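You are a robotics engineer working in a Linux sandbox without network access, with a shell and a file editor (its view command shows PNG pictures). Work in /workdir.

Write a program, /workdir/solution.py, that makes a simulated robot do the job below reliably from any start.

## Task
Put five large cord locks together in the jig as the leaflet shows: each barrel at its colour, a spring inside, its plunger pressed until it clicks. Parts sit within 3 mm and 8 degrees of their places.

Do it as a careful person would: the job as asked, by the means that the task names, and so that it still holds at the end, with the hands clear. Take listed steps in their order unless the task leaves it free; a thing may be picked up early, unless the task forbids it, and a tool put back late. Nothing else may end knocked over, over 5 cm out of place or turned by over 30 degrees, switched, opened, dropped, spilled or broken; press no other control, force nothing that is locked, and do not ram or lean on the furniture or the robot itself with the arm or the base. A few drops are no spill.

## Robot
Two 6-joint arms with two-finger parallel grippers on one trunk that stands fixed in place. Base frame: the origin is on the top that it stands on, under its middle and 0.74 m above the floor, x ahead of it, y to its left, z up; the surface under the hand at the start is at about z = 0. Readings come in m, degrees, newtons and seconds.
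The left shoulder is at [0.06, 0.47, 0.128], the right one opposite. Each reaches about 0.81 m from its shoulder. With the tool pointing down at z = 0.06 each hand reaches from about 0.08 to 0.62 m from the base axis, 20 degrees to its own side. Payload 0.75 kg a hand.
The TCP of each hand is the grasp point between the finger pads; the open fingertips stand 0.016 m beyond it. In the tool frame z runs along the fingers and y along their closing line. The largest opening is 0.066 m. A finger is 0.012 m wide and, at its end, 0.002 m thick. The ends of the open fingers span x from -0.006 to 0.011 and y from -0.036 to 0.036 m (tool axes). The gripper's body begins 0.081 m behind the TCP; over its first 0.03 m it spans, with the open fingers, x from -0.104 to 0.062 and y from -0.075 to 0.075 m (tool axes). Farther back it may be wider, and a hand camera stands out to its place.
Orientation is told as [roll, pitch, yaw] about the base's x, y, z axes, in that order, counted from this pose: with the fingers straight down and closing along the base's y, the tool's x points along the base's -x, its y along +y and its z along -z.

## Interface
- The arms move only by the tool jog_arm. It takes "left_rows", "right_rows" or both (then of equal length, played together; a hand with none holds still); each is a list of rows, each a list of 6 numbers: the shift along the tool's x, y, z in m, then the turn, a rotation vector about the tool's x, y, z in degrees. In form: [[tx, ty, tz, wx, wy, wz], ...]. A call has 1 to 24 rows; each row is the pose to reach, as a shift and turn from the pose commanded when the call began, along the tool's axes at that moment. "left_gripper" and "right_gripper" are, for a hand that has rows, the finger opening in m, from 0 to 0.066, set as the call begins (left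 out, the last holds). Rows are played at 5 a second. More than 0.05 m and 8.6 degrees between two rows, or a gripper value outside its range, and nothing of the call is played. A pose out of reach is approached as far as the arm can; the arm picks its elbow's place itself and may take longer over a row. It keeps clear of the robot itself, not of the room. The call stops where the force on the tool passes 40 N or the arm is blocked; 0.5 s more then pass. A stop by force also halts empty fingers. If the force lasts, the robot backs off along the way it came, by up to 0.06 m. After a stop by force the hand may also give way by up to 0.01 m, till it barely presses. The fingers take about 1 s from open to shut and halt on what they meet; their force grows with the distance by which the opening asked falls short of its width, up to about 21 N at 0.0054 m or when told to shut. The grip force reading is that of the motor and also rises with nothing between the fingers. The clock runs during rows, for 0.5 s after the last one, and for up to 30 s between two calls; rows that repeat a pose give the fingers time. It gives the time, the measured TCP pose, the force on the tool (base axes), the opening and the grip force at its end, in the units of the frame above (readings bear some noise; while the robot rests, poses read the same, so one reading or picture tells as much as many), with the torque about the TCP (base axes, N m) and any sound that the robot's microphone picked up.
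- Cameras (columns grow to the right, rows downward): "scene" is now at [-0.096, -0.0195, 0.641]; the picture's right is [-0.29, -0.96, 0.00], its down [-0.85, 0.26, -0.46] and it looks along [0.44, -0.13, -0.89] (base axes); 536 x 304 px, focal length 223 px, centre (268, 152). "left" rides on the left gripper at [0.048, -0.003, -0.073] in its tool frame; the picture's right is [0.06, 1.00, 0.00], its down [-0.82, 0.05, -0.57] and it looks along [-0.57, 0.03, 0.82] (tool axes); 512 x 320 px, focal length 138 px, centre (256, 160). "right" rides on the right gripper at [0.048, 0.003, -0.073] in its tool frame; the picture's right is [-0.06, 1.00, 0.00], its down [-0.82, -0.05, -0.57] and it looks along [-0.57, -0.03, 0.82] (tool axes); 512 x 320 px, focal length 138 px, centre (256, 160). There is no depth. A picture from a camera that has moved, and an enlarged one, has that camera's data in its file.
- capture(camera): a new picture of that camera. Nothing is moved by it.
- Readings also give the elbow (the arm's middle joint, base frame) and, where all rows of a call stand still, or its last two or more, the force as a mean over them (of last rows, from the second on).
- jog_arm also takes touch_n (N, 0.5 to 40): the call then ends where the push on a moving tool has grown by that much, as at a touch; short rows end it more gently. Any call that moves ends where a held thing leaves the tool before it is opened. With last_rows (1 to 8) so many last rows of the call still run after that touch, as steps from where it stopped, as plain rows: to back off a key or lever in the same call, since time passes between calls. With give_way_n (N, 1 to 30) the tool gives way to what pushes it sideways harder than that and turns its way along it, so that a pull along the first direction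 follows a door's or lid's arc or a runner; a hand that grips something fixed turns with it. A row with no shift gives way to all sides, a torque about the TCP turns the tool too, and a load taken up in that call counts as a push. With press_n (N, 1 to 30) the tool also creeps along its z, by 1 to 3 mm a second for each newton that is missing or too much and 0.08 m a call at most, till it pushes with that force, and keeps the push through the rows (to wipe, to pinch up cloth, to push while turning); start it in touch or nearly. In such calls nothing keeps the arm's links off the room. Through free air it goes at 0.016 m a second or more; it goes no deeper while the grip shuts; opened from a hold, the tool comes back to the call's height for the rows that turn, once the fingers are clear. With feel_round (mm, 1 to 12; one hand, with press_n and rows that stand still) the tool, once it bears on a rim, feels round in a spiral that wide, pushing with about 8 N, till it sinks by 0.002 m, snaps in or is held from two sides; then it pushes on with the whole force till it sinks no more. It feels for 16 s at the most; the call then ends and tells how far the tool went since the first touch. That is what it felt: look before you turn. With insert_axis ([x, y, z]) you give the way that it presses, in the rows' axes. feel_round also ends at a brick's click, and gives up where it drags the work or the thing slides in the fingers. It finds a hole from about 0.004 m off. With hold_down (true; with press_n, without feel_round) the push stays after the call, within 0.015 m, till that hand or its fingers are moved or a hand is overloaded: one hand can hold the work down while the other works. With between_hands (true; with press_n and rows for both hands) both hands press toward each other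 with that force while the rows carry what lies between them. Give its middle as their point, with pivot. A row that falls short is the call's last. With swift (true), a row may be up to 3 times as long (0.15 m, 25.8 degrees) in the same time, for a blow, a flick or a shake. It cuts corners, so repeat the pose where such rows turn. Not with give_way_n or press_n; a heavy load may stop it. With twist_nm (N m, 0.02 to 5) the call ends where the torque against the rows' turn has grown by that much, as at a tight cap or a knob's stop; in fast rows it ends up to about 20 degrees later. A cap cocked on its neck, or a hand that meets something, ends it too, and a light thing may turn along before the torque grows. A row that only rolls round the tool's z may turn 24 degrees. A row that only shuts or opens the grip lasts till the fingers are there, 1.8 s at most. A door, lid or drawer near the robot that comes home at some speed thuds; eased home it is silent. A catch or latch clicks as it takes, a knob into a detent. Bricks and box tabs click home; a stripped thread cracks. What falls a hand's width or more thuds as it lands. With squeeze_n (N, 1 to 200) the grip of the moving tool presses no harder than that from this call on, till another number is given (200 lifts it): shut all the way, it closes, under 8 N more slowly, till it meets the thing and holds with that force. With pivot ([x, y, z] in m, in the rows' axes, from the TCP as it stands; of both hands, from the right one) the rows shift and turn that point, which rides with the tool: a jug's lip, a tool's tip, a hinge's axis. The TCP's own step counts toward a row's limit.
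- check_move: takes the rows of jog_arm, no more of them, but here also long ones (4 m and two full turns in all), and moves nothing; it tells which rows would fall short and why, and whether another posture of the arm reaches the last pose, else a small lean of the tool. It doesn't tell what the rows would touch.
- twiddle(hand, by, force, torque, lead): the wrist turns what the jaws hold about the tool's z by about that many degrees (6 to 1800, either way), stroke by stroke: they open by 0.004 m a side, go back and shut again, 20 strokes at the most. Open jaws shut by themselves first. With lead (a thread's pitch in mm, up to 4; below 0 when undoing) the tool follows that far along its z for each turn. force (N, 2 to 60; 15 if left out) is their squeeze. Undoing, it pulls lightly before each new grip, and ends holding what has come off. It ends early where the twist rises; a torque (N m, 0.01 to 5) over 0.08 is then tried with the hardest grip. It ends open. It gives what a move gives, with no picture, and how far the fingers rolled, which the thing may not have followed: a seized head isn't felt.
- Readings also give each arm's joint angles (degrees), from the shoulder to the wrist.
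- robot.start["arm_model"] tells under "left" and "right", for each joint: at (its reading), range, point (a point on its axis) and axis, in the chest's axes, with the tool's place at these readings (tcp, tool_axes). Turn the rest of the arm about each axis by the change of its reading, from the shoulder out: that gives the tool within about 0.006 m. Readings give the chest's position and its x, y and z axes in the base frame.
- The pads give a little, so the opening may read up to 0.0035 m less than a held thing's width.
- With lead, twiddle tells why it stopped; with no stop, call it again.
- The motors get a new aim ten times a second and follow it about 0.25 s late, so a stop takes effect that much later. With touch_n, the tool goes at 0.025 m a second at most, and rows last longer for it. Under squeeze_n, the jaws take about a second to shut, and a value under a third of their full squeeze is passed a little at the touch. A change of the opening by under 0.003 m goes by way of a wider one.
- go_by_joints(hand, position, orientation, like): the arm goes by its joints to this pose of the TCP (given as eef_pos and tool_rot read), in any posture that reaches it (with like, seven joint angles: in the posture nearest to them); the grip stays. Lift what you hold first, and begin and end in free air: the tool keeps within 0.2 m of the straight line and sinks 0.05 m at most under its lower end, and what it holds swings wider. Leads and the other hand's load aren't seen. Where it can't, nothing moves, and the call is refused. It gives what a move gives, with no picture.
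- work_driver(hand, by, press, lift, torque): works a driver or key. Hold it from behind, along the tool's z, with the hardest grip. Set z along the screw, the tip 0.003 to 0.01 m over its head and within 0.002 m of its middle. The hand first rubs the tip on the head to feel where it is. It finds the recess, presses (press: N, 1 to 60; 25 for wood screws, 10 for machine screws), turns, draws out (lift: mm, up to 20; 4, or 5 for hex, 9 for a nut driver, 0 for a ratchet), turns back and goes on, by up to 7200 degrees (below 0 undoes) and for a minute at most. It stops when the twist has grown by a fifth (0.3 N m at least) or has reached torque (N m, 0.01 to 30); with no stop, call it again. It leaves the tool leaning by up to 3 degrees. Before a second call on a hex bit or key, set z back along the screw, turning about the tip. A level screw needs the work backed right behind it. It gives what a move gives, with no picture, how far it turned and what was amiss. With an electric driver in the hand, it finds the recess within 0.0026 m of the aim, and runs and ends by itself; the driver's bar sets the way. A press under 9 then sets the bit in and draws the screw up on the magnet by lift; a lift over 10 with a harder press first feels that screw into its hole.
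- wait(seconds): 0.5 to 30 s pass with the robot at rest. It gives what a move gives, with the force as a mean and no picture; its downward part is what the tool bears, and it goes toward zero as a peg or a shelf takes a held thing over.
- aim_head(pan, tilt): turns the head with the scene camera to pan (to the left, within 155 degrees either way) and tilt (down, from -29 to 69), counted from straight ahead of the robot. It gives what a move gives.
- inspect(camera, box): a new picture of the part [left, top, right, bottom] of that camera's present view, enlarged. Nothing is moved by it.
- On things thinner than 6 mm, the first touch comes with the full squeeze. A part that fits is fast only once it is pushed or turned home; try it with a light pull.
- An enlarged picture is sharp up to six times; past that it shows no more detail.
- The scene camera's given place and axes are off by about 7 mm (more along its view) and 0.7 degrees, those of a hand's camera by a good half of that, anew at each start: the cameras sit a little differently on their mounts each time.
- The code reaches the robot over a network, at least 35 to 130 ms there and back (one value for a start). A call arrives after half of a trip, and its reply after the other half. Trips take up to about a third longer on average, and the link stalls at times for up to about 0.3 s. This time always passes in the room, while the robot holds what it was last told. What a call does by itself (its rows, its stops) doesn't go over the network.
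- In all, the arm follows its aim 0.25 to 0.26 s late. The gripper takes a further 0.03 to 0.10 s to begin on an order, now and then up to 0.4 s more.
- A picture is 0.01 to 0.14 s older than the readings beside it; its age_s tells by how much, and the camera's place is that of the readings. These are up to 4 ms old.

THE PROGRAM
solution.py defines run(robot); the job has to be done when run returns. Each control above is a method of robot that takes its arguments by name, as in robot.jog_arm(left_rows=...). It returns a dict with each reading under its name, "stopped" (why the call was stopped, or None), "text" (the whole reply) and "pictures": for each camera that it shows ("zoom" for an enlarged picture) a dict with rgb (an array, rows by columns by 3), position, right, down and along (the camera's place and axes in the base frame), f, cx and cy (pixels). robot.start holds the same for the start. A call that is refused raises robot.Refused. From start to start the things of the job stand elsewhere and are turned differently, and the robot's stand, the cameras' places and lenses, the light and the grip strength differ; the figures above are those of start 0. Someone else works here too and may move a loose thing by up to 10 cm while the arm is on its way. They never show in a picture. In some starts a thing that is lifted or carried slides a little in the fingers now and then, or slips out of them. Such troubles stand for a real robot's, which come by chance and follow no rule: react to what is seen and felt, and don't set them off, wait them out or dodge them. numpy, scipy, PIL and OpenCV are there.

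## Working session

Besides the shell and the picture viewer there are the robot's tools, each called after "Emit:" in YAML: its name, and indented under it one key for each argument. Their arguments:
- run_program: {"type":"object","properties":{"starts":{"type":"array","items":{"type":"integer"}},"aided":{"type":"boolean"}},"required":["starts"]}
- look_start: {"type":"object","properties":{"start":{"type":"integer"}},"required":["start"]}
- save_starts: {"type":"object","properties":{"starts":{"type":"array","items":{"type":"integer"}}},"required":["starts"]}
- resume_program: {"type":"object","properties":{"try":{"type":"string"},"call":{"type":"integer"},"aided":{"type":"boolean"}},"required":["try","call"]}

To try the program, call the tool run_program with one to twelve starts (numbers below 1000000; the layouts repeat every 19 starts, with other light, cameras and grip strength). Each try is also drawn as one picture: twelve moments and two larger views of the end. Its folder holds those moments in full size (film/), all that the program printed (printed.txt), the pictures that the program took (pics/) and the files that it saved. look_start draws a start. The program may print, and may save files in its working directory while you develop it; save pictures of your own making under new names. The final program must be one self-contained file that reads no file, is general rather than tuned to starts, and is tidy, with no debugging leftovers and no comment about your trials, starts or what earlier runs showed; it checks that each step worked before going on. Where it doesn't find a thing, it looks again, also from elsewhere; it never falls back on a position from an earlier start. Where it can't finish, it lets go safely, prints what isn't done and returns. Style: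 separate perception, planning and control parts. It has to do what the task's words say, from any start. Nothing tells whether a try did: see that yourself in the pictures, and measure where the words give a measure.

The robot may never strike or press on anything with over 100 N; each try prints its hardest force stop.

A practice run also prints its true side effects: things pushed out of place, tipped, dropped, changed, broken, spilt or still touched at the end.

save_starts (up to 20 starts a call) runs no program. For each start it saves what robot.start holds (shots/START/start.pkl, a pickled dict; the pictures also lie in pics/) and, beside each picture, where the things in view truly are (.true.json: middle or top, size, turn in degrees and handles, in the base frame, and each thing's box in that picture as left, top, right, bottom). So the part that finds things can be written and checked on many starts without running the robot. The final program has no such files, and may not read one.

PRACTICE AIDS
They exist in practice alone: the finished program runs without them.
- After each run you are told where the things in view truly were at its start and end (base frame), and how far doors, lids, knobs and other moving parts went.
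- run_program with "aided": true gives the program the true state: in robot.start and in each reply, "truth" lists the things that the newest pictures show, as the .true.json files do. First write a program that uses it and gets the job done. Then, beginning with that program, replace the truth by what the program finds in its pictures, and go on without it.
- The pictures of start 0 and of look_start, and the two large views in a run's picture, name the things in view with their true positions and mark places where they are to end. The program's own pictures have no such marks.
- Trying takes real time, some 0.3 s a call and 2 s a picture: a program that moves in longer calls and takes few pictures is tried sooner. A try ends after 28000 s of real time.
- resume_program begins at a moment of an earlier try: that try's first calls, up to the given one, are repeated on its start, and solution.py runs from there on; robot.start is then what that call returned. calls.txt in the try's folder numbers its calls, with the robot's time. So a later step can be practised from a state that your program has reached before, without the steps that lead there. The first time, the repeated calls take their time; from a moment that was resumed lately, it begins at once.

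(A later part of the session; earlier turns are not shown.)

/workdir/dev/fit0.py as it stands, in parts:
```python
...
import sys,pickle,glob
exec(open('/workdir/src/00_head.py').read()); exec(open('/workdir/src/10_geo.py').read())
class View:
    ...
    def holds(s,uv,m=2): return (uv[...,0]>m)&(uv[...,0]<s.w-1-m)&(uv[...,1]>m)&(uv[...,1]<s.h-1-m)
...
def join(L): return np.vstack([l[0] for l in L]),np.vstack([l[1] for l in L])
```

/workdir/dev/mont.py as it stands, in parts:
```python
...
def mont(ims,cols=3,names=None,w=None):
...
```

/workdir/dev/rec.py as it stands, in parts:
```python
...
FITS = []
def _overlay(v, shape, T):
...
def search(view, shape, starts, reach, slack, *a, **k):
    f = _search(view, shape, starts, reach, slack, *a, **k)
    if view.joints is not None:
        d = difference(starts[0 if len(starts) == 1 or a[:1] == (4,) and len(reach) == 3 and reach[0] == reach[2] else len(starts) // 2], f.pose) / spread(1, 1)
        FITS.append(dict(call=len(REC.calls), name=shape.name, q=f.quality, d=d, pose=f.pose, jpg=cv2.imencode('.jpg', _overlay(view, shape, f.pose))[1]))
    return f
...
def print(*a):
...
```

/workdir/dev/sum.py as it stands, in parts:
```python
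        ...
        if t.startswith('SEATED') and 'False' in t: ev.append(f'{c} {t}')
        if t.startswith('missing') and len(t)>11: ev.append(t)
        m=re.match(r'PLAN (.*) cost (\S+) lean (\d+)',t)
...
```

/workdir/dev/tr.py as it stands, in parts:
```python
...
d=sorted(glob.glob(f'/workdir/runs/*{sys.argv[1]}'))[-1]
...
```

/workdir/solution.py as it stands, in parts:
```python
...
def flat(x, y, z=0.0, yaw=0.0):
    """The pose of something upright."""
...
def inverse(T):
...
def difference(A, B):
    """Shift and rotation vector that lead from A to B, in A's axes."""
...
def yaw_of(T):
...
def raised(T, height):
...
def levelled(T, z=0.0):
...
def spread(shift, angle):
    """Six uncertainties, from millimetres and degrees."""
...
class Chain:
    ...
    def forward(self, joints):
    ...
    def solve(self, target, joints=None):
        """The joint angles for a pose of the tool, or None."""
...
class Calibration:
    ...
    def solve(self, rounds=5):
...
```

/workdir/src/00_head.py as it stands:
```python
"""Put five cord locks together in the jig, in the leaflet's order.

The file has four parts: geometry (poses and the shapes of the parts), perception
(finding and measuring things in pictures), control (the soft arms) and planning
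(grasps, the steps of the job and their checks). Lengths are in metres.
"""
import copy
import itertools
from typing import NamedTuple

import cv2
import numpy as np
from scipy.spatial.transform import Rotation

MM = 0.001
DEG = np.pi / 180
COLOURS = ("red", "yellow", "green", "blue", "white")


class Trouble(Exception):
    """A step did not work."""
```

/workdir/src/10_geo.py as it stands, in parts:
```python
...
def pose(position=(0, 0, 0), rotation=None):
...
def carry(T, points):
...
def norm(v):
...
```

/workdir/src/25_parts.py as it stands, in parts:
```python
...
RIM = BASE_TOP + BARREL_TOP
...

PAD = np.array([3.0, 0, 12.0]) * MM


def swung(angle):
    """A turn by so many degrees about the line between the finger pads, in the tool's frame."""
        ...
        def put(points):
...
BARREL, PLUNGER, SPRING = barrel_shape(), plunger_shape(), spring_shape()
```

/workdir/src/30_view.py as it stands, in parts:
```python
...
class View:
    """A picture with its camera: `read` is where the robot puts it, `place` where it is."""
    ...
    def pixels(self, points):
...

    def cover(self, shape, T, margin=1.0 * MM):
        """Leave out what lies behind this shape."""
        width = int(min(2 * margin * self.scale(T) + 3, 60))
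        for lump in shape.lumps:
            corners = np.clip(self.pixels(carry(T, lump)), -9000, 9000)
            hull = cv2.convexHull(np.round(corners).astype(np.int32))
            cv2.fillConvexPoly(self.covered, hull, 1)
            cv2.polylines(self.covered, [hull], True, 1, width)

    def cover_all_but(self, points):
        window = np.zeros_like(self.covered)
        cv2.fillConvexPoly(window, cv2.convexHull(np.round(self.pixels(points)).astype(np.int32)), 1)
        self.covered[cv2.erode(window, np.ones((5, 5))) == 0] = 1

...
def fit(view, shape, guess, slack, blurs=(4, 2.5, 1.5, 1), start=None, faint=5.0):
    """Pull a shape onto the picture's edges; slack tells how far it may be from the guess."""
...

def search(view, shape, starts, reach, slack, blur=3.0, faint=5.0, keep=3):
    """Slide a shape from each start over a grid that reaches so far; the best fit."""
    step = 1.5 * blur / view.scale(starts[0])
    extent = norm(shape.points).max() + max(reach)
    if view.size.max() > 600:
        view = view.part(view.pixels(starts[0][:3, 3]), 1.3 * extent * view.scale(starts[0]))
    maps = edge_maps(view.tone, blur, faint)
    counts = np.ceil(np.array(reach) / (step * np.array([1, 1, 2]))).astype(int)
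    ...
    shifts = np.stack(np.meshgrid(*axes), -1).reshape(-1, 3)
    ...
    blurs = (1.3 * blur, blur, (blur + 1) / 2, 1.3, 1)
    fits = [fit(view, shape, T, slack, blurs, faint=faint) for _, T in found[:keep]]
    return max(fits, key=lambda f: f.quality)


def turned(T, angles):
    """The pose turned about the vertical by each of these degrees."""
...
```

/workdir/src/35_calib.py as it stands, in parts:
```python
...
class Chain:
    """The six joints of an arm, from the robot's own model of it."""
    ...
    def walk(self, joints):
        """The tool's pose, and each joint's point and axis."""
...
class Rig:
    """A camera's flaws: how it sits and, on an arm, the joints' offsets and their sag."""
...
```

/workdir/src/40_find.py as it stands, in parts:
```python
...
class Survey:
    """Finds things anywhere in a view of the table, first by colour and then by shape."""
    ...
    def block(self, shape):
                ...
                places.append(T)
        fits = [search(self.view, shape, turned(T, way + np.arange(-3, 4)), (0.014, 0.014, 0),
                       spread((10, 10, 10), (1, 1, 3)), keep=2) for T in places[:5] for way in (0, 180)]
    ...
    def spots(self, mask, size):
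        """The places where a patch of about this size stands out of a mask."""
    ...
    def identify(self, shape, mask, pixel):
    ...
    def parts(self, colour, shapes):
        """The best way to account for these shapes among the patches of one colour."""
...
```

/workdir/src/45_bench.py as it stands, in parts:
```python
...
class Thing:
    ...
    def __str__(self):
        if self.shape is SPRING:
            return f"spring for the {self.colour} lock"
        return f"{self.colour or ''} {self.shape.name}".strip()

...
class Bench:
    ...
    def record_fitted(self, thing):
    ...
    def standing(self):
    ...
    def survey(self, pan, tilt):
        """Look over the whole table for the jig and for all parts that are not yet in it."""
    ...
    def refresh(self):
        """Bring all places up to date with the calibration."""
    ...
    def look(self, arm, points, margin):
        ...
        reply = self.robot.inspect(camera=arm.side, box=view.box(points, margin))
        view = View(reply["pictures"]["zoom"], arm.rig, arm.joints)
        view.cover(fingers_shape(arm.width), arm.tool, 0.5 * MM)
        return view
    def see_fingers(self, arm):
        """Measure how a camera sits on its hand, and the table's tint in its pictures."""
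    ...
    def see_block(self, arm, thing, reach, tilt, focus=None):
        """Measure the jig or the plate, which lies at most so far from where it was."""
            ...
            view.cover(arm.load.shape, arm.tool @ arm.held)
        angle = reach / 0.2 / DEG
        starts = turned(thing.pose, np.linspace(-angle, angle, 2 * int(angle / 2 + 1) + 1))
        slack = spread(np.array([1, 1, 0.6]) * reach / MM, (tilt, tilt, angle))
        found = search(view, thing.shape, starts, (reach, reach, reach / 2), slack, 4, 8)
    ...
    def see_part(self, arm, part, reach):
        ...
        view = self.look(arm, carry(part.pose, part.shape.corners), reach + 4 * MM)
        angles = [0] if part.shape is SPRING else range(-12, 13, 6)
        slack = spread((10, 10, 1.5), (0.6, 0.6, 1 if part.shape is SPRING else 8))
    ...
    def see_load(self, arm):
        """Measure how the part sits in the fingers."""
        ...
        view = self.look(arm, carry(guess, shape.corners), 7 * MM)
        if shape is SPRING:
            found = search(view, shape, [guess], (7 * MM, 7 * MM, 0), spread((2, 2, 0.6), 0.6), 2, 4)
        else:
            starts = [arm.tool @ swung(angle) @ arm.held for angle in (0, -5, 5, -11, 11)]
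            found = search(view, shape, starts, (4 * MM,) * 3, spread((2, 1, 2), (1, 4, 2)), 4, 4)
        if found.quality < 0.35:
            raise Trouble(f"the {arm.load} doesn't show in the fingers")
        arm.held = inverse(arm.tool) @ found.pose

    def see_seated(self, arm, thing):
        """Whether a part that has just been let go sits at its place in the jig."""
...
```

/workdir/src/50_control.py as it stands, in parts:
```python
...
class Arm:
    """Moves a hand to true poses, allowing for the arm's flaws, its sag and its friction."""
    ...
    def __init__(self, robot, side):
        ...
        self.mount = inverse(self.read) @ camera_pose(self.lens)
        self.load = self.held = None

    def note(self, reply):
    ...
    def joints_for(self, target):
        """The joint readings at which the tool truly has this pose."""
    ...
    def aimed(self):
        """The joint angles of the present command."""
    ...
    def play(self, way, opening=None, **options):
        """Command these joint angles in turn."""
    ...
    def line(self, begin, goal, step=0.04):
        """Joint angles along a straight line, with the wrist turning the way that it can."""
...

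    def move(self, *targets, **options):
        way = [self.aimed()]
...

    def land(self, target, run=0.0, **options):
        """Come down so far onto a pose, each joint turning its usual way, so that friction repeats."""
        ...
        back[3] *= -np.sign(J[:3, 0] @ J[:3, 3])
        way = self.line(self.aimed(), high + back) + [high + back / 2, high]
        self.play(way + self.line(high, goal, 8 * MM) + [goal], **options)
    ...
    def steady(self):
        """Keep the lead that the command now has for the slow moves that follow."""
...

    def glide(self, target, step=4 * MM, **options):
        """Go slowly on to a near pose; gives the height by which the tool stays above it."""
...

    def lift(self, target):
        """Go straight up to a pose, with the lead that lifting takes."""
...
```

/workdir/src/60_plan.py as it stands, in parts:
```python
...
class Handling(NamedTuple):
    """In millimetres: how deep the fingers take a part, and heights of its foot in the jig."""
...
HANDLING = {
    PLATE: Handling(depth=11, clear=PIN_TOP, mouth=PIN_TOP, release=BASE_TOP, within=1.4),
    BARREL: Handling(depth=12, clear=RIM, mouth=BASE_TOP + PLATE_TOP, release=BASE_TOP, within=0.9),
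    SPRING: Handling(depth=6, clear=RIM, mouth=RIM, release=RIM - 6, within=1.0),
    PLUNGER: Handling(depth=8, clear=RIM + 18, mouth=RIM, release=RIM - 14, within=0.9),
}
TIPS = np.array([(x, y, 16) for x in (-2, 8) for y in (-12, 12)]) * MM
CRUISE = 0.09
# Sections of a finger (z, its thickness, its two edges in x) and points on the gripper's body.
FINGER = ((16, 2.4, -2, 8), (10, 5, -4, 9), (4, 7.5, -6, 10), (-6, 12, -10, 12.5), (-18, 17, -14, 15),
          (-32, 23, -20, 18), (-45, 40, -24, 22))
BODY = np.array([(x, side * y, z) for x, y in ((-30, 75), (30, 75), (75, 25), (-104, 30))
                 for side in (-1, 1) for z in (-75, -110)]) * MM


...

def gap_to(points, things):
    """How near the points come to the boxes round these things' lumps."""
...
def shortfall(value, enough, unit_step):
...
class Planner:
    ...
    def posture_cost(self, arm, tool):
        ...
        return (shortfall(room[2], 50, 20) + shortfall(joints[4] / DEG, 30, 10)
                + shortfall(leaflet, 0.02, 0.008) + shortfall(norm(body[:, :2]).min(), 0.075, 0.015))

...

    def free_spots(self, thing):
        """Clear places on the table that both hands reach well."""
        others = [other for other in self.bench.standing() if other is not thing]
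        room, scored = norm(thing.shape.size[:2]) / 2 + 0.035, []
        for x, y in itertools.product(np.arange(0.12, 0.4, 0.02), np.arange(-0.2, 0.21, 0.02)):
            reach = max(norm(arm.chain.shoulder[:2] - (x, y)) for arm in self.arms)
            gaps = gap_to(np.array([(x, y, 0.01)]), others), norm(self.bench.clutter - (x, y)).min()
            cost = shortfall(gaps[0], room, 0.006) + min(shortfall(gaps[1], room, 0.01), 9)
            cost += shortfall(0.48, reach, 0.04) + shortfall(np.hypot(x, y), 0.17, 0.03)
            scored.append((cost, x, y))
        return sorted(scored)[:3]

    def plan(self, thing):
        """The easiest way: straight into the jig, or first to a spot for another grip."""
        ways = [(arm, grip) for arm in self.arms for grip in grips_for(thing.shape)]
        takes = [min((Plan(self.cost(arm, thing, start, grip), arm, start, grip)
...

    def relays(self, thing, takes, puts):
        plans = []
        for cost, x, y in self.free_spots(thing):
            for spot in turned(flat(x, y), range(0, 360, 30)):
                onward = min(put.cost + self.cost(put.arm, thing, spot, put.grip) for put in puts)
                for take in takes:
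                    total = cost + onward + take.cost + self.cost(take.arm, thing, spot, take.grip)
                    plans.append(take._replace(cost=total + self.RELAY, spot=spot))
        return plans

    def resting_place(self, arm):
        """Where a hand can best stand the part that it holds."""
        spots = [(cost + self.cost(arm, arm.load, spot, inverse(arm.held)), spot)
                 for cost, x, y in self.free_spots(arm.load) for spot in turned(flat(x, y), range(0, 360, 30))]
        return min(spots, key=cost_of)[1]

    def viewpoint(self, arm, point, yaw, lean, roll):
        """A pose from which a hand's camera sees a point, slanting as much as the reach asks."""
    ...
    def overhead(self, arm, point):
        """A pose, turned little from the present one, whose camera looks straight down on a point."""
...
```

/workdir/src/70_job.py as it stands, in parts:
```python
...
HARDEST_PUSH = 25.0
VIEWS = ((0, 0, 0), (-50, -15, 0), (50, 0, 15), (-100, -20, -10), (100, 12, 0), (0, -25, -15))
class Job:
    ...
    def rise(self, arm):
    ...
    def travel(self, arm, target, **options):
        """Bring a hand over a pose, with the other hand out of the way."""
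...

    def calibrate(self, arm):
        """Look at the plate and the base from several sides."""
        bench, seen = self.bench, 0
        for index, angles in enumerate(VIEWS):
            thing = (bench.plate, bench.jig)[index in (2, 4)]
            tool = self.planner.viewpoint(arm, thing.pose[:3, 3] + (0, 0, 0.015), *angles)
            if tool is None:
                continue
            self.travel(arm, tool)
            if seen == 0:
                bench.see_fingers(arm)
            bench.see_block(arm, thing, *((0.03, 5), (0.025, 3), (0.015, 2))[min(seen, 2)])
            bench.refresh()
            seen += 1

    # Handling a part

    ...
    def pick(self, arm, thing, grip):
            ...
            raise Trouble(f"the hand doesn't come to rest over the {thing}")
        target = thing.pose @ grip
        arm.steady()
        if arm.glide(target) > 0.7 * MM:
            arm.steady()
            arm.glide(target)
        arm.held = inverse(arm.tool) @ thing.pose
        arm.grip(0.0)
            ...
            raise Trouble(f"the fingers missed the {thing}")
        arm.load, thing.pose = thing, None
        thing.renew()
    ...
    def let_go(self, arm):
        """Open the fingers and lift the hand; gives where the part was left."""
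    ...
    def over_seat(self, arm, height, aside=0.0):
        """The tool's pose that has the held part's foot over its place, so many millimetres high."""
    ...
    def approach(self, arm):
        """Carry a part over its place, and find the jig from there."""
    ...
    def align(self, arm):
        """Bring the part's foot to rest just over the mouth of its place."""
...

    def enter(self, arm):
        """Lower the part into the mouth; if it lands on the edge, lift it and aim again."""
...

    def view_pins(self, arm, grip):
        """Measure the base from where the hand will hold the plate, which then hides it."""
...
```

```bash
cd /workdir && python3 dev/show.py 018_start5 228 258 | cut -c1-120 | grep -v "fit jig\|land"; python3 dev/tr.py 018_start5 228 258 spring 0.02; for s in 0 1 2 4 5; do python3 dev/show.py 018_start$s | grep "held\|PLAN" | python3 -c "
import sys,re,numpy as np
last=None
for l in sys.stdin:
    if 'PLAN' in l: last=None; name=l.split('PLAN')[1][:22]; continue
    v=np.array(list(map(float,re.findall(r'-?[\d.]+',l))))
    if last is not None and (abs(v[[1,3]]-last[[1,3]]).max()>2.4 or abs(v[4:]-last[4:]).max()>2.5): print($s,name,last,v)
    last=v
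"; done
cat > dev/pano.py <<'E'
exec(open('/workdir/dev/lib.py').read())
def panos(run):
    s,c,f,n=pickle.load(open(f'/workdir/runs/{run}/log.pkl','rb')); out=[]
    for i,(nm,k,r) in enumerate(c):
        if nm=='inspect' and k['camera']=='scene' and k['box'][:2]==[0,38] and i+12<=len(c):
            ps=[x[2]['pictures']['zoom'] for x in c[i:i+12]]; im=[cv2.imdecode(p['rgb'],1) for p in ps]
            tr={}
            for x in c[i:i+12]:
                for t in x[2].get('truth',[]): tr[(t['name'],tuple(t['centre']))]=t
            out.append((i+1,{**ps[0],'rgb':np.vstack([np.hstack(im[j:j+4]) for j in (0,4,8)])},list(tr.values())))
    return out
E
cat > dev/t5.py <<'E'
exec(open('/workdir/dev/pano.py').read())
i,pic,tr=panos('018_start0')[0]; v=View(pic,Rig()); S=Survey(v)
mask=(S.names==4).astype(np.float32)
for px in S.spots(mask,SPRING.size[0]+MM):
    f=S.identify(SPRING,mask,px); print(px,f.pose[:3,3]/MM,round(f.quality,2))
ims=[]
for t in tr:
    if 'spring' in t['name']:
        u=v.pixels(np.array(t['centre'])).astype(int); print(t['centre'],u)
        w=(slice(u[1]-30,u[1]+30),slice(u[0]-30,u[0]+30))
        ims.append(cv2.resize(np.vstack([v.rgb[w][:,:,::-1],np.dstack([(mask[w]*255).astype(np.uint8)]*3)]),None,fx=4,fy=4,interpolation=0))
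cv2.imwrite('/workdir/dev/m.png',mont(ims,6))
E
python3 dev/t5.py
```

```text
229 fit spring 0.74 [-1.1 -0.7 0.9 -0.1 -0.4 -0.2]
232 fit spring 0.76 [-0.3 0.6 0. 0.5 0.2 0.]
233 glide l [0.7 -0.2 -0.2] [0.4 0. 0.] F [-0.1 -0.3 3.] w 24.4
235 glide l [-2.3 2. -2.2] [-0.7 0.8 0.1] F [1.8 -2.8 -4.] w 10.4
236 fit spring 0.70 [-0.1 -0.5 0.2 -0.2 -0.1 -0.]
236 held [3.8 -0.3 17.1] [0.1 -0.1]
238 fit spring 0.60 [0.2 0.4 0.4 0.1 -0.6 0.]
238 held [3.7 0. 16.7] [0.8 -0.2]
243 fit spring 0.58 [0.5 0. 0.1 -0.2 -0.5 0.]
243 held [3.3 0.1 16.5] [1.2 -0.]
246 fit spring 0.38 [-7.5 -0.1 0.1 0.6 -0.5 0.]
246 held [10.8 -0.1 16.5] [1.8 -0.6]
249 fit spring 0.63 [7.1 0.4 -0.3 -0.5 0.2 -0.]
249 held [3.7 0.3 16.6] [1.5 -0.1]
252 fit spring 0.61 [0. -0.1 0.2 -0.2 -0.1 -0.]
252 held [3.7 0.3 16.4] [1.6 0.1]
254 glide l [0.3 0.5 0.3] [0.1 -0.1 -0.1] F [-0.2 0.1 2.7] w 10.4
256 glide l [-1.9 2.1 -1.1] [0.4 0.6 0.2] F [0.9 -2. -3.1] w 24.4
258 fit spring 0.97 [-0.6 -0.1 -0.1 -0. 0.5 0.]
258 SEATED spring for the yellow lock True True
258 PLAN spring for the green lock left cost 0.1 lean 0 at [456.8 82.4]
236 large coil spring [0.411, 0.119, 0.095] yaw 10.0 tilt 1 [0.088, 0.103]
238 large coil spring [0.339, 0.092, 0.093] yaw -70.0 tilt 1 [0.085, 0.1]
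239 large coil spring [0.34, 0.127, 0.028] yaw -86.0 tilt 0 [0.02, 0.035]
243 large coil spring [0.34, 0.089, 0.061] yaw -70.0 tilt 1 [0.053, 0.068]
246 large coil spring [0.34, 0.091, 0.06] yaw -71.0 tilt 1 [0.052, 0.068]
249 large coil spring [0.341, 0.083, 0.06] yaw -71.0 tilt 2 [0.052, 0.068]
252 large coil spring [0.34, 0.09, 0.06] yaw -71.0 tilt 1 [0.052, 0.068]
258 large coil spring [0.34, 0.092, 0.028] yaw -91.0 tilt 0 [0.02, 0.035]
1  spring for the green  [ 2.72e+02  4.40e+00 -1.60e+00  1.70e+01 -1.98e+01  1.00e-01] [274.   10.9  -2.3  14.4 -20.   -0.3]
1  spring for the green  [274.   10.9  -2.3  14.4 -20.   -0.3] [280.    4.6  -1.6  16.7 -20.3  -0.6]
2  nest plate left cost  [71.   3.8  0.5 15.3  0.3  0. ] [76.   3.6  0.4 20.2  0.6 -0. ]
2  spring for the green  [335.    2.5  -0.4  16.6 -20.4  -0.4] [ 3.37e+02  4.90e+00 -1.00e-01  1.60e+01 -2.06e+01 -6.00e-01]
2  spring for the green  [ 3.37e+02  4.90e+00 -1.00e-01  1.60e+01 -2.06e+01 -6.00e-01] [ 3.42e+02  2.20e+00  9.00e-01  1.77e+01 -2.05e+01  1.00e-01]
2  red plunger right cos [ 4.27e+02 -1.10e+00 -0.00e+00  2.04e+01  1.93e+01  4.00e-01] [ 4.31e+02 -1.80e+00 -3.00e-01  2.04e+01  2.21e+01  5.00e-01]
2  red plunger right cos [ 4.31e+02 -1.80e+00 -3.00e-01  2.04e+01  2.21e+01  5.00e-01] [439.   -0.9   0.   20.1  19.3   0.5]
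2  red plunger right cos [439.   -0.9   0.   20.1  19.3   0.5] [443.   -2.8  -0.5  21.4  22.6   1. ]
4  yellow barrel left co [ 1.62e+02  3.70e+00 -1.20e+00  1.78e+01  2.00e-01 -1.00e-01] [167.    5.7  -1.4  16.2  -3.5   1.4]
4  yellow barrel left co [167.    5.7  -1.4  16.2  -3.5   1.4] [ 1.77e+02  3.70e+00 -9.00e-01  1.77e+01  3.00e-01  1.00e-01]
4  white barrel left cos [262.   -2.2   1.1  15.8  22.5  -0.3] [ 2.70e+02 -3.00e-01  1.20e+00  1.24e+01  2.00e+01  2.00e-01]
4  white barrel left cos [ 2.70e+02 -3.00e-01  1.20e+00  1.24e+01  2.00e+01  2.00e-01] [ 2.75e+02 -1.30e+00  1.10e+00  1.56e+01  2.01e+01  1.00e-01]
4  white barrel left cos [ 2.75e+02 -1.30e+00  1.10e+00  1.56e+01  2.01e+01  1.00e-01] [281.   -3.3   0.8  15.5  27.6   0.3]
4  white barrel left cos [281.   -3.3   0.8  15.5  27.6   0.3] [ 2.84e+02 -1.40e+00  9.00e-01  1.61e+01  2.01e+01  2.00e-01]
4  white plunger right c [ 5.41e+02  3.70e+00  2.00e-01  2.31e+01 -2.00e-01  3.00e-01] [545.    2.6   0.   22.6  10.1   0.8]
4  white plunger right c [545.    2.6   0.   22.6  10.1   0.8] [ 5.52e+02  4.00e+00  2.00e-01  2.32e+01 -4.00e-01  1.00e-01]
5  spring for the yellow [ 2.43e+02  3.30e+00  1.00e-01  1.65e+01  1.20e+00 -0.00e+00] [ 2.46e+02  1.08e+01 -1.00e-01  1.65e+01  1.80e+00 -6.00e-01]
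5  spring for the yellow [ 2.46e+02  1.08e+01 -1.00e-01  1.65e+01  1.80e+00 -6.00e-01] [ 2.49e+02  3.70e+00  3.00e-01  1.66e+01  1.50e+00 -1.00e-01]
5  spring for the green  [272.    4.4   0.3  13.9   0.4  -0. ] [ 2.78e+02  1.13e+01 -6.00e-01  1.38e+01  2.00e-01 -4.00e-01]
5  spring for the green  [ 2.78e+02  1.13e+01 -6.00e-01  1.38e+01  2.00e-01 -4.00e-01] [283.    4.4   0.3  13.5   0.5  -0.5]
5  red plunger right cos [361.   -1.8  -0.5  20.9  30.7  -0. ] [364.   -0.6  -0.7  22.   26.5  -0. ]
5  red plunger right cos [364.   -0.6  -0.7  22.   26.5  -0. ] [372.   -0.9  -0.9  19.9  33.3  -0.4]
5  red plunger right cos [372.   -0.9  -0.9  19.9  33.3  -0.4] [ 3.76e+02 -6.00e-01 -8.00e-01  2.19e+01  2.86e+01  3.00e-01]
5  red plunger right cos [ 3.76e+02 -6.00e-01 -8.00e-01  2.19e+01  2.86e+01  3.00e-01] [ 3.82e+02 -1.10e+00 -7.00e-01  2.00e+01  3.31e+01 -1.00e-01]
5  yellow plunger right  [ 4.06e+02 -4.00e-01 -4.00e-01  2.18e+01  1.88e+01  4.00e-01] [ 4.09e+02 -4.00e-01 -8.00e-01  2.21e+01  2.17e+01  4.00e-01]
5  yellow plunger right  [ 4.09e+02 -4.00e-01 -8.00e-01  2.21e+01  2.17e+01  4.00e-01] [ 4.14e+02  1.40e+00 -4.00e-01  2.11e+01  1.72e+01  2.00e-01]
[771 194] [563.55 295.    -0.63] 0.14
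[475 198] [573.94 578.81  -0.5 ] -0.04
[773 206] [561.66 294.43  -0.51] 0.15
[1266  214] [ 550.27 -190.41   -0.42] 0.16
[1537  219] [ 543.15 -452.38    0.1 ] 0.21
[1666  226] [ 532.97 -571.73    0.35] 0.13
[1496  230] [ 533.75 -404.4    -0.15] 0.0
[1528  230] [ 529.24 -441.79    0.11] 0.16
[460 231] [537.91 581.32  -0.07] -0.02
[1264  232] [ 512.99 -183.3    -0.33] 0.17
[1463  233] [ 532.3  -376.99    0.18] 0.14
[1639  234] [ 519.67 -538.6    -0.32] 0.13
[778 235] [513.28 280.38  -0.26] 0.15
[1609  236] [ 521.78 -511.97   -0.1 ] 0.22
[1676  240] [ 517.28 -579.84    0.26] 0.19
[449 254] [493.45 581.44  -0.23] -0.03
[782 258] [498.11 275.93  -0.26] 0.15
[1261  259] [ 493.   -179.62   -0.28] 0.17
[440 273] [478.64 581.78  -0.42] -0.02
[785 275] [467.04 266.64  -0.3 ] 0.18
[1258  285] [ 457.92 -173.06   -0.23] 0.16
[430 295] [449.37 581.11  -0.02] -0.02
[420 317] [426.37 581.83   0.02] -0.02
[1253  322] [ 418.24 -165.     -0.38] 0.2
[1196  324] [ 407.03 -117.55    0.06] -0.02
[1075  325] [416.75  -2.8   -0.24] 0.11
[794 326] [414.97 251.51  -0.24] 0.25
[951 326] [405.09 114.77   0.04] -0.02
[968 326] [404.85  97.26   0.02] -0.02
[838 327] [404.26 211.61  -0.09] -0.02
[406 347] [393.62 581.89  -0.25] -0.02
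[396 368] [360.64 581.54  -0.07] -0.02
[1030  372] [364.37  38.09   0.34] 0.22
[1209  374] [ 360.5  -119.29   -0.15] 0.64
[974 382] [352.86  84.59  -0.51] 0.72
[386 390] [331.92 581.1   -0.08] -0.02
[909 396] [345.28 135.11  -0.03] 0.0
[1091  409] [324.13 -16.43  -0.  ] 0.75
[1238  423] [ 310.54 -139.52   -0.2 ] 0.72
[369 427] [299.28 581.56   0.01] -0.01
[360 446] [280.27 582.    -0.18] -0.02
[1060  456] [283.56   4.29  -0.05] 0.01
[978 457] [274.87  77.35   0.11] 0.13
[1083  457] [283.27 -11.16   0.13] 0.0
[1136  457] [282.42 -53.07  -0.19] 0.01
[1169  458] [282.91 -75.99   0.15] 0.0
[1245  459] [ 281.85 -146.42   -0.2 ] -0.0
[1273  460] [ 272.13 -164.08    0.18] 0.08
[350 468] [260.47 582.49  -0.22] -0.01
[340 490] [239.64 580.35   0.36] -0.02
[1332  516] [ 223.43 -206.     -0.05] 0.61
[325 523] [221.86 581.92   0.04] -0.01
[974 533] [209.27  77.43  -0.05] 0.24
[1039  535] [208.53  30.34  -0.  ] 0.07
[1062  535] [209.15   1.07  -0.11] 0.07
[1074  535] [202.38  -7.55  -0.24] 0.02
[1281  535] [ 206.4  -163.76   -0.03] 0.19
[1092  536] [203.16 -17.82  -0.27] 0.04
[1161  536] [202.91 -67.72  -0.07] 0.03
[1187  536] [202.36 -82.93  -0.45] 0.02
[1204  537] [ 201.25 -107.93   -0.21] 0.01
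[1238  537] [ 199.   -136.38    0.07] -0.01
[305 566] [173.8  581.86   0.11] -0.01
[435 590] [159.09 477.76  -0.08] 0.05
[384 591] [155.57 521.38   0.22] 0.06
[493 592] [158.54 437.31   0.07] 0.12
[1640  601] [ 151.39 -424.93    0.35] 0.12
[1710  601] [ 152.81 -480.31   -0.1 ] 0.04
[1744  602] [ 148.57 -507.89    0.11] 0.04
[339 607] [149.18 557.51   0.19] 0.04
[328 609] [152.97 559.02  -0.14] -0.0
[511 614] [143.25 419.61   0.17] 0.06
[1239  616] [ 138.32 -122.01    0.4 ] 0.11
[1144  617] [137.26 -52.77   0.4 ] 0.09
[1199  617] [137.92 -85.86   0.11] 0.1
[1046  618] [136.38  22.31   0.33] 0.11
[1093  618] [137.07 -15.26   0.34] 0.11
[1292  618] [ 131.8  -162.67   -0.14] 0.04
[990 620] [135.99  61.14   0.21] 0.14
[1802  620] [ 139.78 -541.28   -0.08] 0.04
[522 630] [129.59 405.71  -0.12] 0.05
[1616  631] [ 133.45 -403.14   -0.18] 0.03
[1837  633] [ 122.73 -567.55    0.17] 0.03
[1300  663] [  97.61 -162.84   -0.17] -0.01
[1426  663] [ 103.39 -255.08    0.23] 0.14
[1218  664] [ 101.15 -103.69   -0.09] 0.09
[546 665] [100.92 376.93   0.27] 0.04
[1170  665] [100.65 -68.54   0.33] 0.09
[1242  665] [ 101.25 -119.87    0.19] 0.08
[1120  666] [100.64 -32.06  -0.18] 0.1
[1069  667] [99.93  4.72 -0.2 ] 0.1
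[988 668] [98.86 60.23  0.23] 0.12
[1020  668] [99.51 35.85 -0.13] 0.08
[1398  671] [ 103.99 -238.54   -0.12] 0.11
[1587  672] [  94.41 -367.19    0.09] 0.04
[532 715] [ 61.49 377.35  -0.09] 0.02
[1599  724] [  64.96 -367.16    0.17] 0.03
[528 729] [ 62.91 377.43  -0.26] 0.01
[1056  737] [47.21 15.45  0.33] 0.06
[1083  738] [47.34 -9.81  0.28] 0.08
[1042  741] [47.18 15.38  0.33] 0.06
[1604  741] [  52.71 -367.94   -0.17] 0.02
[1102  745] [ 39.89 -29.03   0.04] 0.08
[522 751] [ 38.74 377.52  -0.1 ] 0.01
[1113  753] [ 36.39 -30.19  -0.13] 0.1
[1021  754] [34.55 34.    0.16] 0.02
[1609  760] [  38.86 -362.18   -0.08] -0.02
[1009  768] [34.93 33.89  0.15] 0.02
[1129  771] [ 22.12 -40.16   0.05] 0.08
[511 785] [ 18.83 377.22   0.07] 0.03
[1136  785] [ 11.41 -38.95  -0.19] 0.0
[1617  790] [  12.47 -370.08    0.17] 0.03
[997 793] [ 7.8  43.4  -0.11] 0.0
[1905  798] [  15.46 -567.99   -0.04] -0.0
[1632  803] [  12.38 -370.1     0.21] 0.04
[474 817] [ -6.17 397.18  -0.27] -0.01
[994 817] [ 7.48 43.41 -0.24] 0.0
[1142  817] [  4.09 -39.32   0.02] 0.0
[1655  822] [  -6.05 -381.78   -0.08] -0.02
[181 835] [-14.57 581.98   0.03] -0.02
[997 836] [-16.86  45.09   0.25] 0.11
[1139  836] [ -2.81 -37.75   0.28] 0.0
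[1678  840] [ -17.38 -393.35   -0.06] -0.02
[435 848] [-19.99 410.05  -0.08] -0.02
[1692  852] [ -23.43 -399.31   -0.19] -0.02
[1003  853] [-17.05  44.93   0.23] 0.1
[217 859] [-18.93 559.23  -0.1 ] 0.02
[1010  865] [-24.21  34.14   0.03] 0.0
[167 866] [-34.34 581.33   0.13] -0.02
[1906  869] [ -27.26 -536.63   -0.11] 0.03
[206 881] [-36.28 562.07   0.28] 0.02
[194 911] [-63.12 551.35   0.  ] 0.0
[1114  911] [-62.65 -33.91   0.  ] 0.0
[1924  911] [ -62.24 -549.19    0.  ] 0.0
[0.35, 0.082, 0.008] [977 383]
[0.323, -0.018, 0.008] [1093  410]
[0.311, -0.14, 0.008] [1238  422]
[0.36, -0.12, 0.008] [1210  374]
[0.225, -0.207, 0.008] [1333  514]
```

View /workdir/dev/m.png

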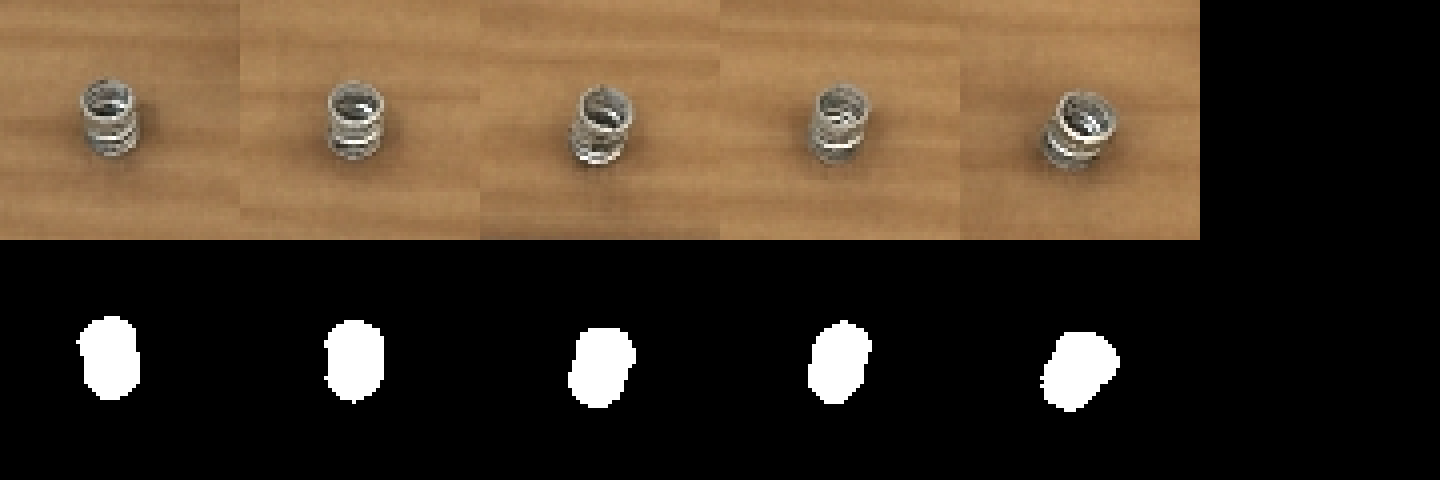

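```bash
cd /workdir && cat > dev/ed.py <<'E'
def sub(p,a,b,cnt=1):
    p='/workdir/src/'+p; s=open(p).read(); assert a in s,(p,a); open(p,'w').write(s.replace(a,b,cnt))
def between(p,a,b,new):
    p='/workdir/src/'+p; s=open(p).read(); i=s.index(a); j=s.index(b,i) if b else len(s); open(p,'w').write(s[:i]+new+s[j:])
E
cat > dev/t5.py <<'E'
exec(open('/workdir/dev/pano.py').read())
i,pic,tr=panos('018_start0')[1]; v=View(pic,Rig())
cv2.imwrite('/workdir/dev/m.png',v.rgb[280:700,800:1500,::-1])
s,c,f,n=pickle.load(open(f'/workdir/runs/018_start3/log.pkl','rb')); ch=Chain(s,'right')
T,P,A=ch.walk(np.array([101.7,14.3,106.6,-70.7,58.7,-118.1])*DEG); print(P/MM,T[:3,3]/MM, norm(carry(T,BODY)[:,:2]).min())
for run in (0,1,2,4,5):
    s,c,f,n=pickle.load(open(f'/workdir/runs/018_start{run}/log.pkl','rb'))
    class R: start=s
    arms=[Arm(R,k) for k in ('left','right')]; m=[]
    for nm,k,r in c:
        if 'left_eef_pos' in r:
            for a in arms: a.note(r); T,P,A=a.chain.walk(a.joints); m.append((norm(P[4,:2]),norm(carry(T,BODY)[:,:2]).min()))
    print(np.min(m,0)/MM)
E
python3 dev/t5.py
```

```text
[[  60.2  -469.9    80.1 ]
 [  60.2  -469.9   128.1 ]
 [  33.48 -340.85  404.15]
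 [  -1.33 -172.78  301.47]
 [ -18.67  -88.73  250.16]
 [  57.62  -40.74  196.85]] [126.86   2.76 148.48] 0.00838367144823331
[118.62  60.22]
[138.92  62.36]
[129.57  64.39]
[119.89  60.9 ]
[153.68  23.68]
```

View /workdir/dev/m.png

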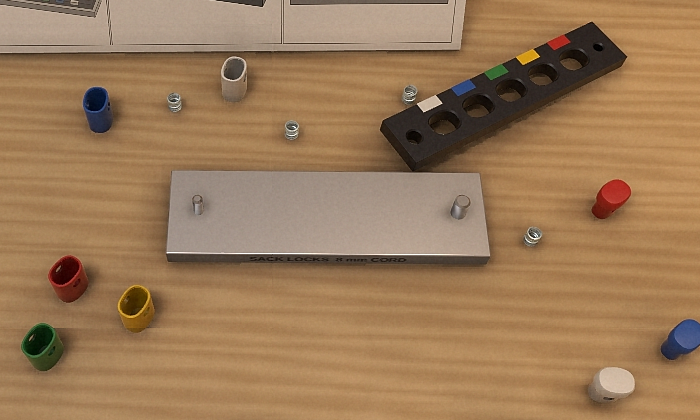

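```bash
cd /workdir && python3 - <<'E'
exec(open('dev/ed.py').read())
# camera tied to the tool; masks clipped at the camera
sub('30_view.py','''            corners = np.clip(self.pixels(carry(T, lump)), -9000, 9000)
            hull = cv2.convexHull(np.round(corners).astype(np.int32))
            cv2.fillConvexPoly(self.covered, hull, 1)
            cv2.polylines(self.covered, [hull], True, 1, width)

    def cover_all_but(self, points):
        window = np.zeros_like(self.covered)
        cv2.fillConvexPoly(window, cv2.convexHull(np.round(self.pixels(points)).astype(np.int32)), 1)
''','''            hull = self.hull(carry(T, lump))
            if hull is not None:
                cv2.fillConvexPoly(self.covered, hull, 1)
                cv2.polylines(self.covered, [hull], True, 1, width)

    def cover_all_but(self, points):
        window = cv2.fillConvexPoly(np.zeros_like(self.covered), self.hull(points), 1)
''')
sub('30_view.py','''    def cover(self, shape''','''    def hull(self, points):
        """The outline of that part of a convex lump which lies before the camera."""
        depths = carry(self.back, points)[:, 2] - 10 * MM
        ahead, behind = depths > 0, depths <= 0
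        shares = depths[ahead, None] / (depths[ahead, None] - depths[behind])
        cuts = points[ahead, None] + shares[..., None] * (points[behind] - points[ahead, None])
        corners = self.pixels(np.concatenate([points[ahead], cuts.reshape(-1, 3)]))
        return cv2.convexHull(np.round(corners).astype(np.int32)) if ahead.any() else None

    def cover(self, shape''')
sub('30_view.py','''    fits = [fit(view, shape, T, slack, blurs, faint=faint) for _, T in found[:keep]]
''','''    fits = [fit(view, shape, T, slack, blurs, faint=faint) for _, T in found[:keep]]
    stay = fit(view, shape, starts[0], slack, blurs[1:], faint=faint)
    fits.append(stay._replace(quality=stay.quality + loyalty))
''')
sub('30_view.py','''blur=3.0, faint=5.0, keep=3):
    """Slide a shape from each start over a grid that reaches so far; the best fit."""''','''blur=3.0, faint=5.0, keep=3, loyalty=0.0):
    """Slide a shape from each start over a grid that reaches so far; the best fit.

    The fit that stays at the first start is favoured by the loyalty.
    """''')
sub('45_bench.py','''        view = View(reply["pictures"]["zoom"], arm.rig, arm.joints)
''','''        view = View(reply["pictures"]["zoom"], arm.rig, arm.joints, view.read)
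''')
sub('45_bench.py','''        angle = reach / 0.2 / DEG
        starts = turned(thing.pose, np.linspace(-angle, angle, 2 * int(angle / 2 + 1) + 1))
''','''        angle = reach / 0.2 / DEG
        starts = turned(thing.pose, fan(angle, 2))
''')
sub('45_bench.py','range(-12, 13, 6)','fan(12, 6)')
sub('40_find.py','way + np.arange(-3, 4))','way + fan(3, 1))')
sub('30_view.py','''def turned(T, angles):''','''def fan(widest, step):
    """Angles to both sides at about this step, the middle one first."""
    return np.array(sorted(np.linspace(-widest, widest, 2 * int(np.ceil(widest / step)) + 1), key=abs))


def turned(T, angles):''')
between('45_bench.py','        if shape is SPRING:\n            found = search(view, shape, [guess]','        if found.quality < 0.35','''        if shape is SPRING:
            found = search(view, shape, [guess], (1.5 * MM, 1.5 * MM, 8 * MM),
                           spread((0.7, 0.7, 2), 0.6), 2, 4, loyalty=0.04)
        else:
            starts = [arm.tool @ swung(angle) @ arm.held for angle in fan(12, 6)]
            found = search(view, shape, starts, (3 * MM, 3 * MM, 7 * MM),
                           spread((1.5, 1, 2), (1, 3, 2)), 4, 4, loyalty=0.04)
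''')
# trunk clearance
sub('60_plan.py','''BODY = np.array([(x, side * y, z) for x, y in ((-30, 75), (30, 75), (75, 25), (-104, 30))
                 for side in (-1, 1) for z in (-75, -110)]) * MM
''','')
sub('60_plan.py','# Sections of a finger (z, its thickness, its two edges in x) and points on the gripper\'s body.','# Sections of a finger: z, its thickness, and its two edges in x.')
sub('25_parts.py','''PAD = np.array([3.0, 0, 12.0]) * MM
''','''# In the tool's frame: the middle between the pads, and points on the gripper's body.
PAD = np.array([3.0, 0, 12.0]) * MM
BODY = np.array([(x, side * y, z) for x, y in ((-30, 75), (30, 75), (75, 25), (-104, 30))
                 for side in (-1, 1) for z in (-75, -110)]) * MM


def trunk_gap(tool):
    return norm(carry(tool, BODY)[:, :2]).min()
''')
sub('60_plan.py','shortfall(norm(body[:, :2]).min(), 0.075, 0.015)','shortfall(trunk_gap(tool), 0.075, 0.015)')
between('50_control.py','    def move(self','    def land','''    def route(self, goal):
        """A line from the present command, bent out where the hand would come near the trunk."""
        begin = self.aimed()
        way = self.line(begin, goal)
        nearest = min(way, key=lambda joints: trunk_gap(self.chain.forward(joints)))
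        T = self.chain.forward(nearest)
        if nearest is not goal and trunk_gap(T) < 0.045:
            via = self.chain.solve(pose((0.08, 0, 0)) @ T, nearest)
            if via is not None:
                return self.line(begin, via) + self.line(via, goal)
        return way

    def move(self, target):
        way = self.route(self.joints_for(target) + self.lead)
        self.play(way + way[-1:])

''')
sub('50_control.py','way = self.line(self.aimed(), high + back) +','way = self.route(high + back) +')
between('50_control.py','    def glide(self','    def lift','''    def glide(self, target, step=4 * MM):
        """Go slowly on to a near pose."""
        goal = self.joints_for(target) + self.lead
        self.play(self.line(self.aimed(), goal, step) + [goal])

    def excess(self, target):
        return self.tool[2, 3] - target[2, 3]

    def sink(self, target):
        """Go down onto a near pose by halves, since a joint that sticks can make the tool overshoot."""
        for _ in range(4):
            excess = self.excess(target)
            if excess < 0.7 * MM:
                break
            left = excess / 2 if excess > 6 * MM else 0
            self.steady()
            self.glide(raised(target, left))
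            if self.excess(target) > left + 0.7 * (excess - left) > 2 * MM:
                break

    def wiggle(self, radius):
        """Circle about the present command, so that a part on a chamfer can slip in."""
        middle = self.aimed()
        circle = [pose((radius * np.cos(t), radius * np.sin(t), 0)) for t in np.arange(14) * np.pi / 6]
        self.play([self.chain.solve(T @ self.command, middle) for T in circle] + [middle] * 2)

''')
# resting places
between('60_plan.py','    def free_spots','    def plan(self','''    def free_spots(self, thing):
        """Clear places on the table that both hands reach well: the best poses, with their costs."""
        taken = [carry(other.pose, footprint(other.shape))[:, :2]
                 for other in self.bench.standing() if other is not thing]
        obstacles = KDTree(np.concatenate(taken + [self.bench.clutter]))
        spots, points = [], footprint(thing.shape)
        for x, y in itertools.product(np.arange(0.12, 0.4, 0.02), np.arange(-0.2, 0.21, 0.02)):
            reach = max(norm(arm.chain.shoulder[:2] - (x, y)) for arm in self.arms)
            cost = shortfall(0.48, reach, 0.04) + shortfall(np.hypot(x, y), 0.17, 0.03)
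            for spot in turned(flat(x, y), range(0, 360, 30)):
                gap = obstacles.query(carry(spot, points)[:, :2])[0].min()
                spots.append((cost + shortfall(gap, 0.035, 0.012) + shortfall(gap, 0.015, 0.002), spot))
        return sorted(spots, key=cost_of)[:36]

''')
between('60_plan.py','    def relays','    def viewpoint','''    def relays(self, thing, takes, puts):
        plans = []
        for cost, spot in self.free_spots(thing):
            onward = min(put.cost + self.cost(put.arm, thing, spot, put.grip) for put in puts)
            for take in takes:
                total = cost + onward + take.cost + self.cost(take.arm, thing, spot, take.grip)
                plans.append(take._replace(cost=total + self.RELAY, spot=spot))
        return plans

    def resting_place(self, arm):
        """Where a hand can best stand the part that it holds."""
        spots = self.free_spots(arm.load) + [(1.0, arm.origin)]
        return min(((cost + self.cost(arm, arm.load, spot, inverse(arm.held)), spot)
                    for cost, spot in spots), key=cost_of)[1]

''')
sub('60_plan.py','''def gap_to(points''','''def footprint(shape):
    """Points that cover the table under a shape."""
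    a, b = (np.linspace(-half, half, int(half / 0.006) + 2) for half in shape.lumps[0].max(0)[:2])
    return np.array([(x, y, 0) for x in a for y in b])


def gap_to(points''')
sub('00_head.py','from scipy.spatial.transform','from scipy.spatial import KDTree\nfrom scipy.spatial.transform')
sub('50_control.py','self.load = self.held = None','self.load = self.held = self.origin = None')
sub('60_plan.py','SPRING: Handling(depth=6, clear=RIM, mouth=RIM, release=RIM - 6','SPRING: Handling(depth=8, clear=RIM, mouth=RIM, release=RIM - 6')
sub('60_plan.py','PLUNGER: Handling(depth=8','PLUNGER: Handling(depth=11')

between('70_job.py','    def calibrate','    # Handling','''    def calibrate(self, arm):
        """Look at the base and the plate from several sides."""
        bench, seen = self.bench, 0
        for index, angles in enumerate(VIEWS):
            thing = bench.plate if seen > 1 and index != 4 else bench.jig
            tool = self.planner.viewpoint(arm, thing.pose[:3, 3] + (0, 0, 0.015), *angles)
            if tool is None:
                continue
            self.travel(arm, tool)
            if seen == 0:
                bench.see_fingers(arm)
            bench.see_block(arm, thing, *((0.04, 5), (0.025, 3), (0.014, 2))[min(seen, 2)])
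            bench.refresh()
            seen += 1

''')
sub('70_job.py','''        target = thing.pose @ grip
        arm.steady()
        if arm.glide(target) > 0.7 * MM:
            arm.steady()
            arm.glide(target)
''','''        arm.sink(thing.pose @ grip)
''')
sub('70_job.py','arm.load, thing.pose = thing, None','arm.load, arm.origin, thing.pose = thing, levelled(thing.pose), None')
sub('70_job.py','''        arm.steady()
        arm.glide(raised(spot, -3 * MM) @ inverse(arm.held))
''','''        arm.sink(raised(spot, -2 * MM) @ inverse(arm.held))
''')
between('70_job.py','    def enter(self','    def view_pins','''    def lower(self, arm, height):
        """Lower the part till its foot is at this height, wiggling it if it sticks; false if it stays."""
        target = self.over_seat(arm, height)
        arm.sink(target)
        for radius in (3 * MM, 5 * MM):
            if arm.excess(target) > 2.5 * MM:
                arm.wiggle(radius)
        return arm.excess(target) < 2.5 * MM

    def enter(self, arm):
        """Bring the part down to where it is let go or pressed; if it lands on an edge, aim again."""
        shape = arm.load.shape
        way = HANDLING[shape]
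        for _ in range(5):
            self.align(arm)
            if shape is SPRING:
                tips = carry(inverse(arm.held), TIPS * (1, 0, 1))[:, 2].min() / MM
                if self.lower(arm, max(way.release, RIM + 3 - tips)):
                    return
            elif self.lower(arm, way.mouth - 6) and (shape is PLUNGER or self.lower(arm, way.release)):
                return
            self.rise(arm)
            self.bench.see_load(arm)
        raise Trouble(f"the {arm.load} doesn't enter its place")

    def press(self, arm, clicks):
        """Push a plunger down in small steps until one more click is heard; false if none is."""
        arm.steady()
        for beyond in range(2, 24, 3):
            clicked = self.robot.clicks > clicks
            arm.glide(self.over_seat(arm, HANDLING[PLUNGER].release - beyond))
            if clicked or arm.force[2] > HARDEST_PUSH:
                break
        return self.robot.clicks > clicks

    def insert(self, arm):
        thing, bench, clicks = arm.load, self.bench, self.robot.clicks
        self.approach(arm)
        self.enter(arm)
        clicked = True
        if thing.shape is PLUNGER:
            clicked = self.press(arm, clicks)
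        elif thing.shape is not SPRING:
            arm.steady()
            arm.glide(self.over_seat(arm, HANDLING[thing.shape].release - 3))
        self.let_go(arm)
        if thing.shape is SPRING:
            self.travel(arm, self.planner.overhead(arm, carry(bench.jig.pose, thing.seat)))
        seated = bench.see_seated(arm, thing)
        note("SEATED", thing, seated, clicked)
        bench.record_fitted(thing)

''')
p='dev/rec.py'; s=open(p).read()
i=s.index('        d = difference(starts['); j=s.index('    return f\ndef _save')
s=s[:i]+'''        d = difference(starts[0], f.pose) / spread(1, 1)
        FITS.append(dict(call=len(REC.calls), name=shape.name, q=f.quality, d=d, pose=f.pose, jpg=cv2.imencode('.jpg', _overlay(view, shape, f.pose))[1],
                         place=view.place.copy(), covered=cv2.imencode('.png', view.covered)[1], starts=starts, reach=reach, slack=slack))
'''+s[j:]
s+='''_wiggle = Arm.wiggle
def wiggle(self, r):
    z = self.tool[:3, 3]; _wiggle(self, r); note('WIGGLE', r, (self.tool[:3, 3] - z) / MM, 'F', self.force)
Arm.wiggle = wiggle
'''
open(p,'w').write(s)
p='dev/sum.py'; s=open(p).read()
s=s.replace("        if t.startswith('missing')","        if t.startswith('WIGGLE'): ev.append(f'{c} '+' '.join(t.split()))\n        if t.startswith('missing')")
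open(p,'w').write(s)
E
dev/build.sh dev/rec.py dev/x_full.py; python3 -m pyflakes solution.py 2>&1 | head; cat > dev/t6.py <<'E'
exec(open('/workdir/dev/pano.py').read())
s,c,f,n=pickle.load(open(f'/workdir/runs/018_start0/log.pkl','rb'))
class R:
    start=s; Refused=KeyError; i=4
    def __getattr__(self,nm):
        def call(**k):
            r=dict(c[R.i][2]); R.i+=1; r['pictures']={a:{**p,'rgb':cv2.imdecode(p['rgb'],1)} for a,p in r['pictures'].items()}; return r
        return call
job=Job(R()); t=time.time(); job.bench.survey(0,60); print(time.time()-t)
for th in job.bench.parts[:2]:
    t=time.time(); sp=job.planner.free_spots(th); print(time.time()-t,[(round(c,1),T[:2,3],round(yaw_of(T)/DEG)) for c,T in sp[::12]])
E
python3 dev/t6.py
```

```text
python3.13: No module named pyflakes
18.183664321899414
0.688715934753418 [(np.float64(2.7), array([ 0.14, -0.06]), 90), (np.float64(6.6), array([ 0.12, -0.08]), 90), (np.float64(13.8), array([ 0.12, -0.04]), 60)]
0.38607168197631836 [(np.float64(2.3), array([ 0.18, -0.  ]), 90), (np.float64(3.8), array([0.18, 0.02]), 0), (np.float64(5.0), array([0.32, 0.02]), 30)]
```

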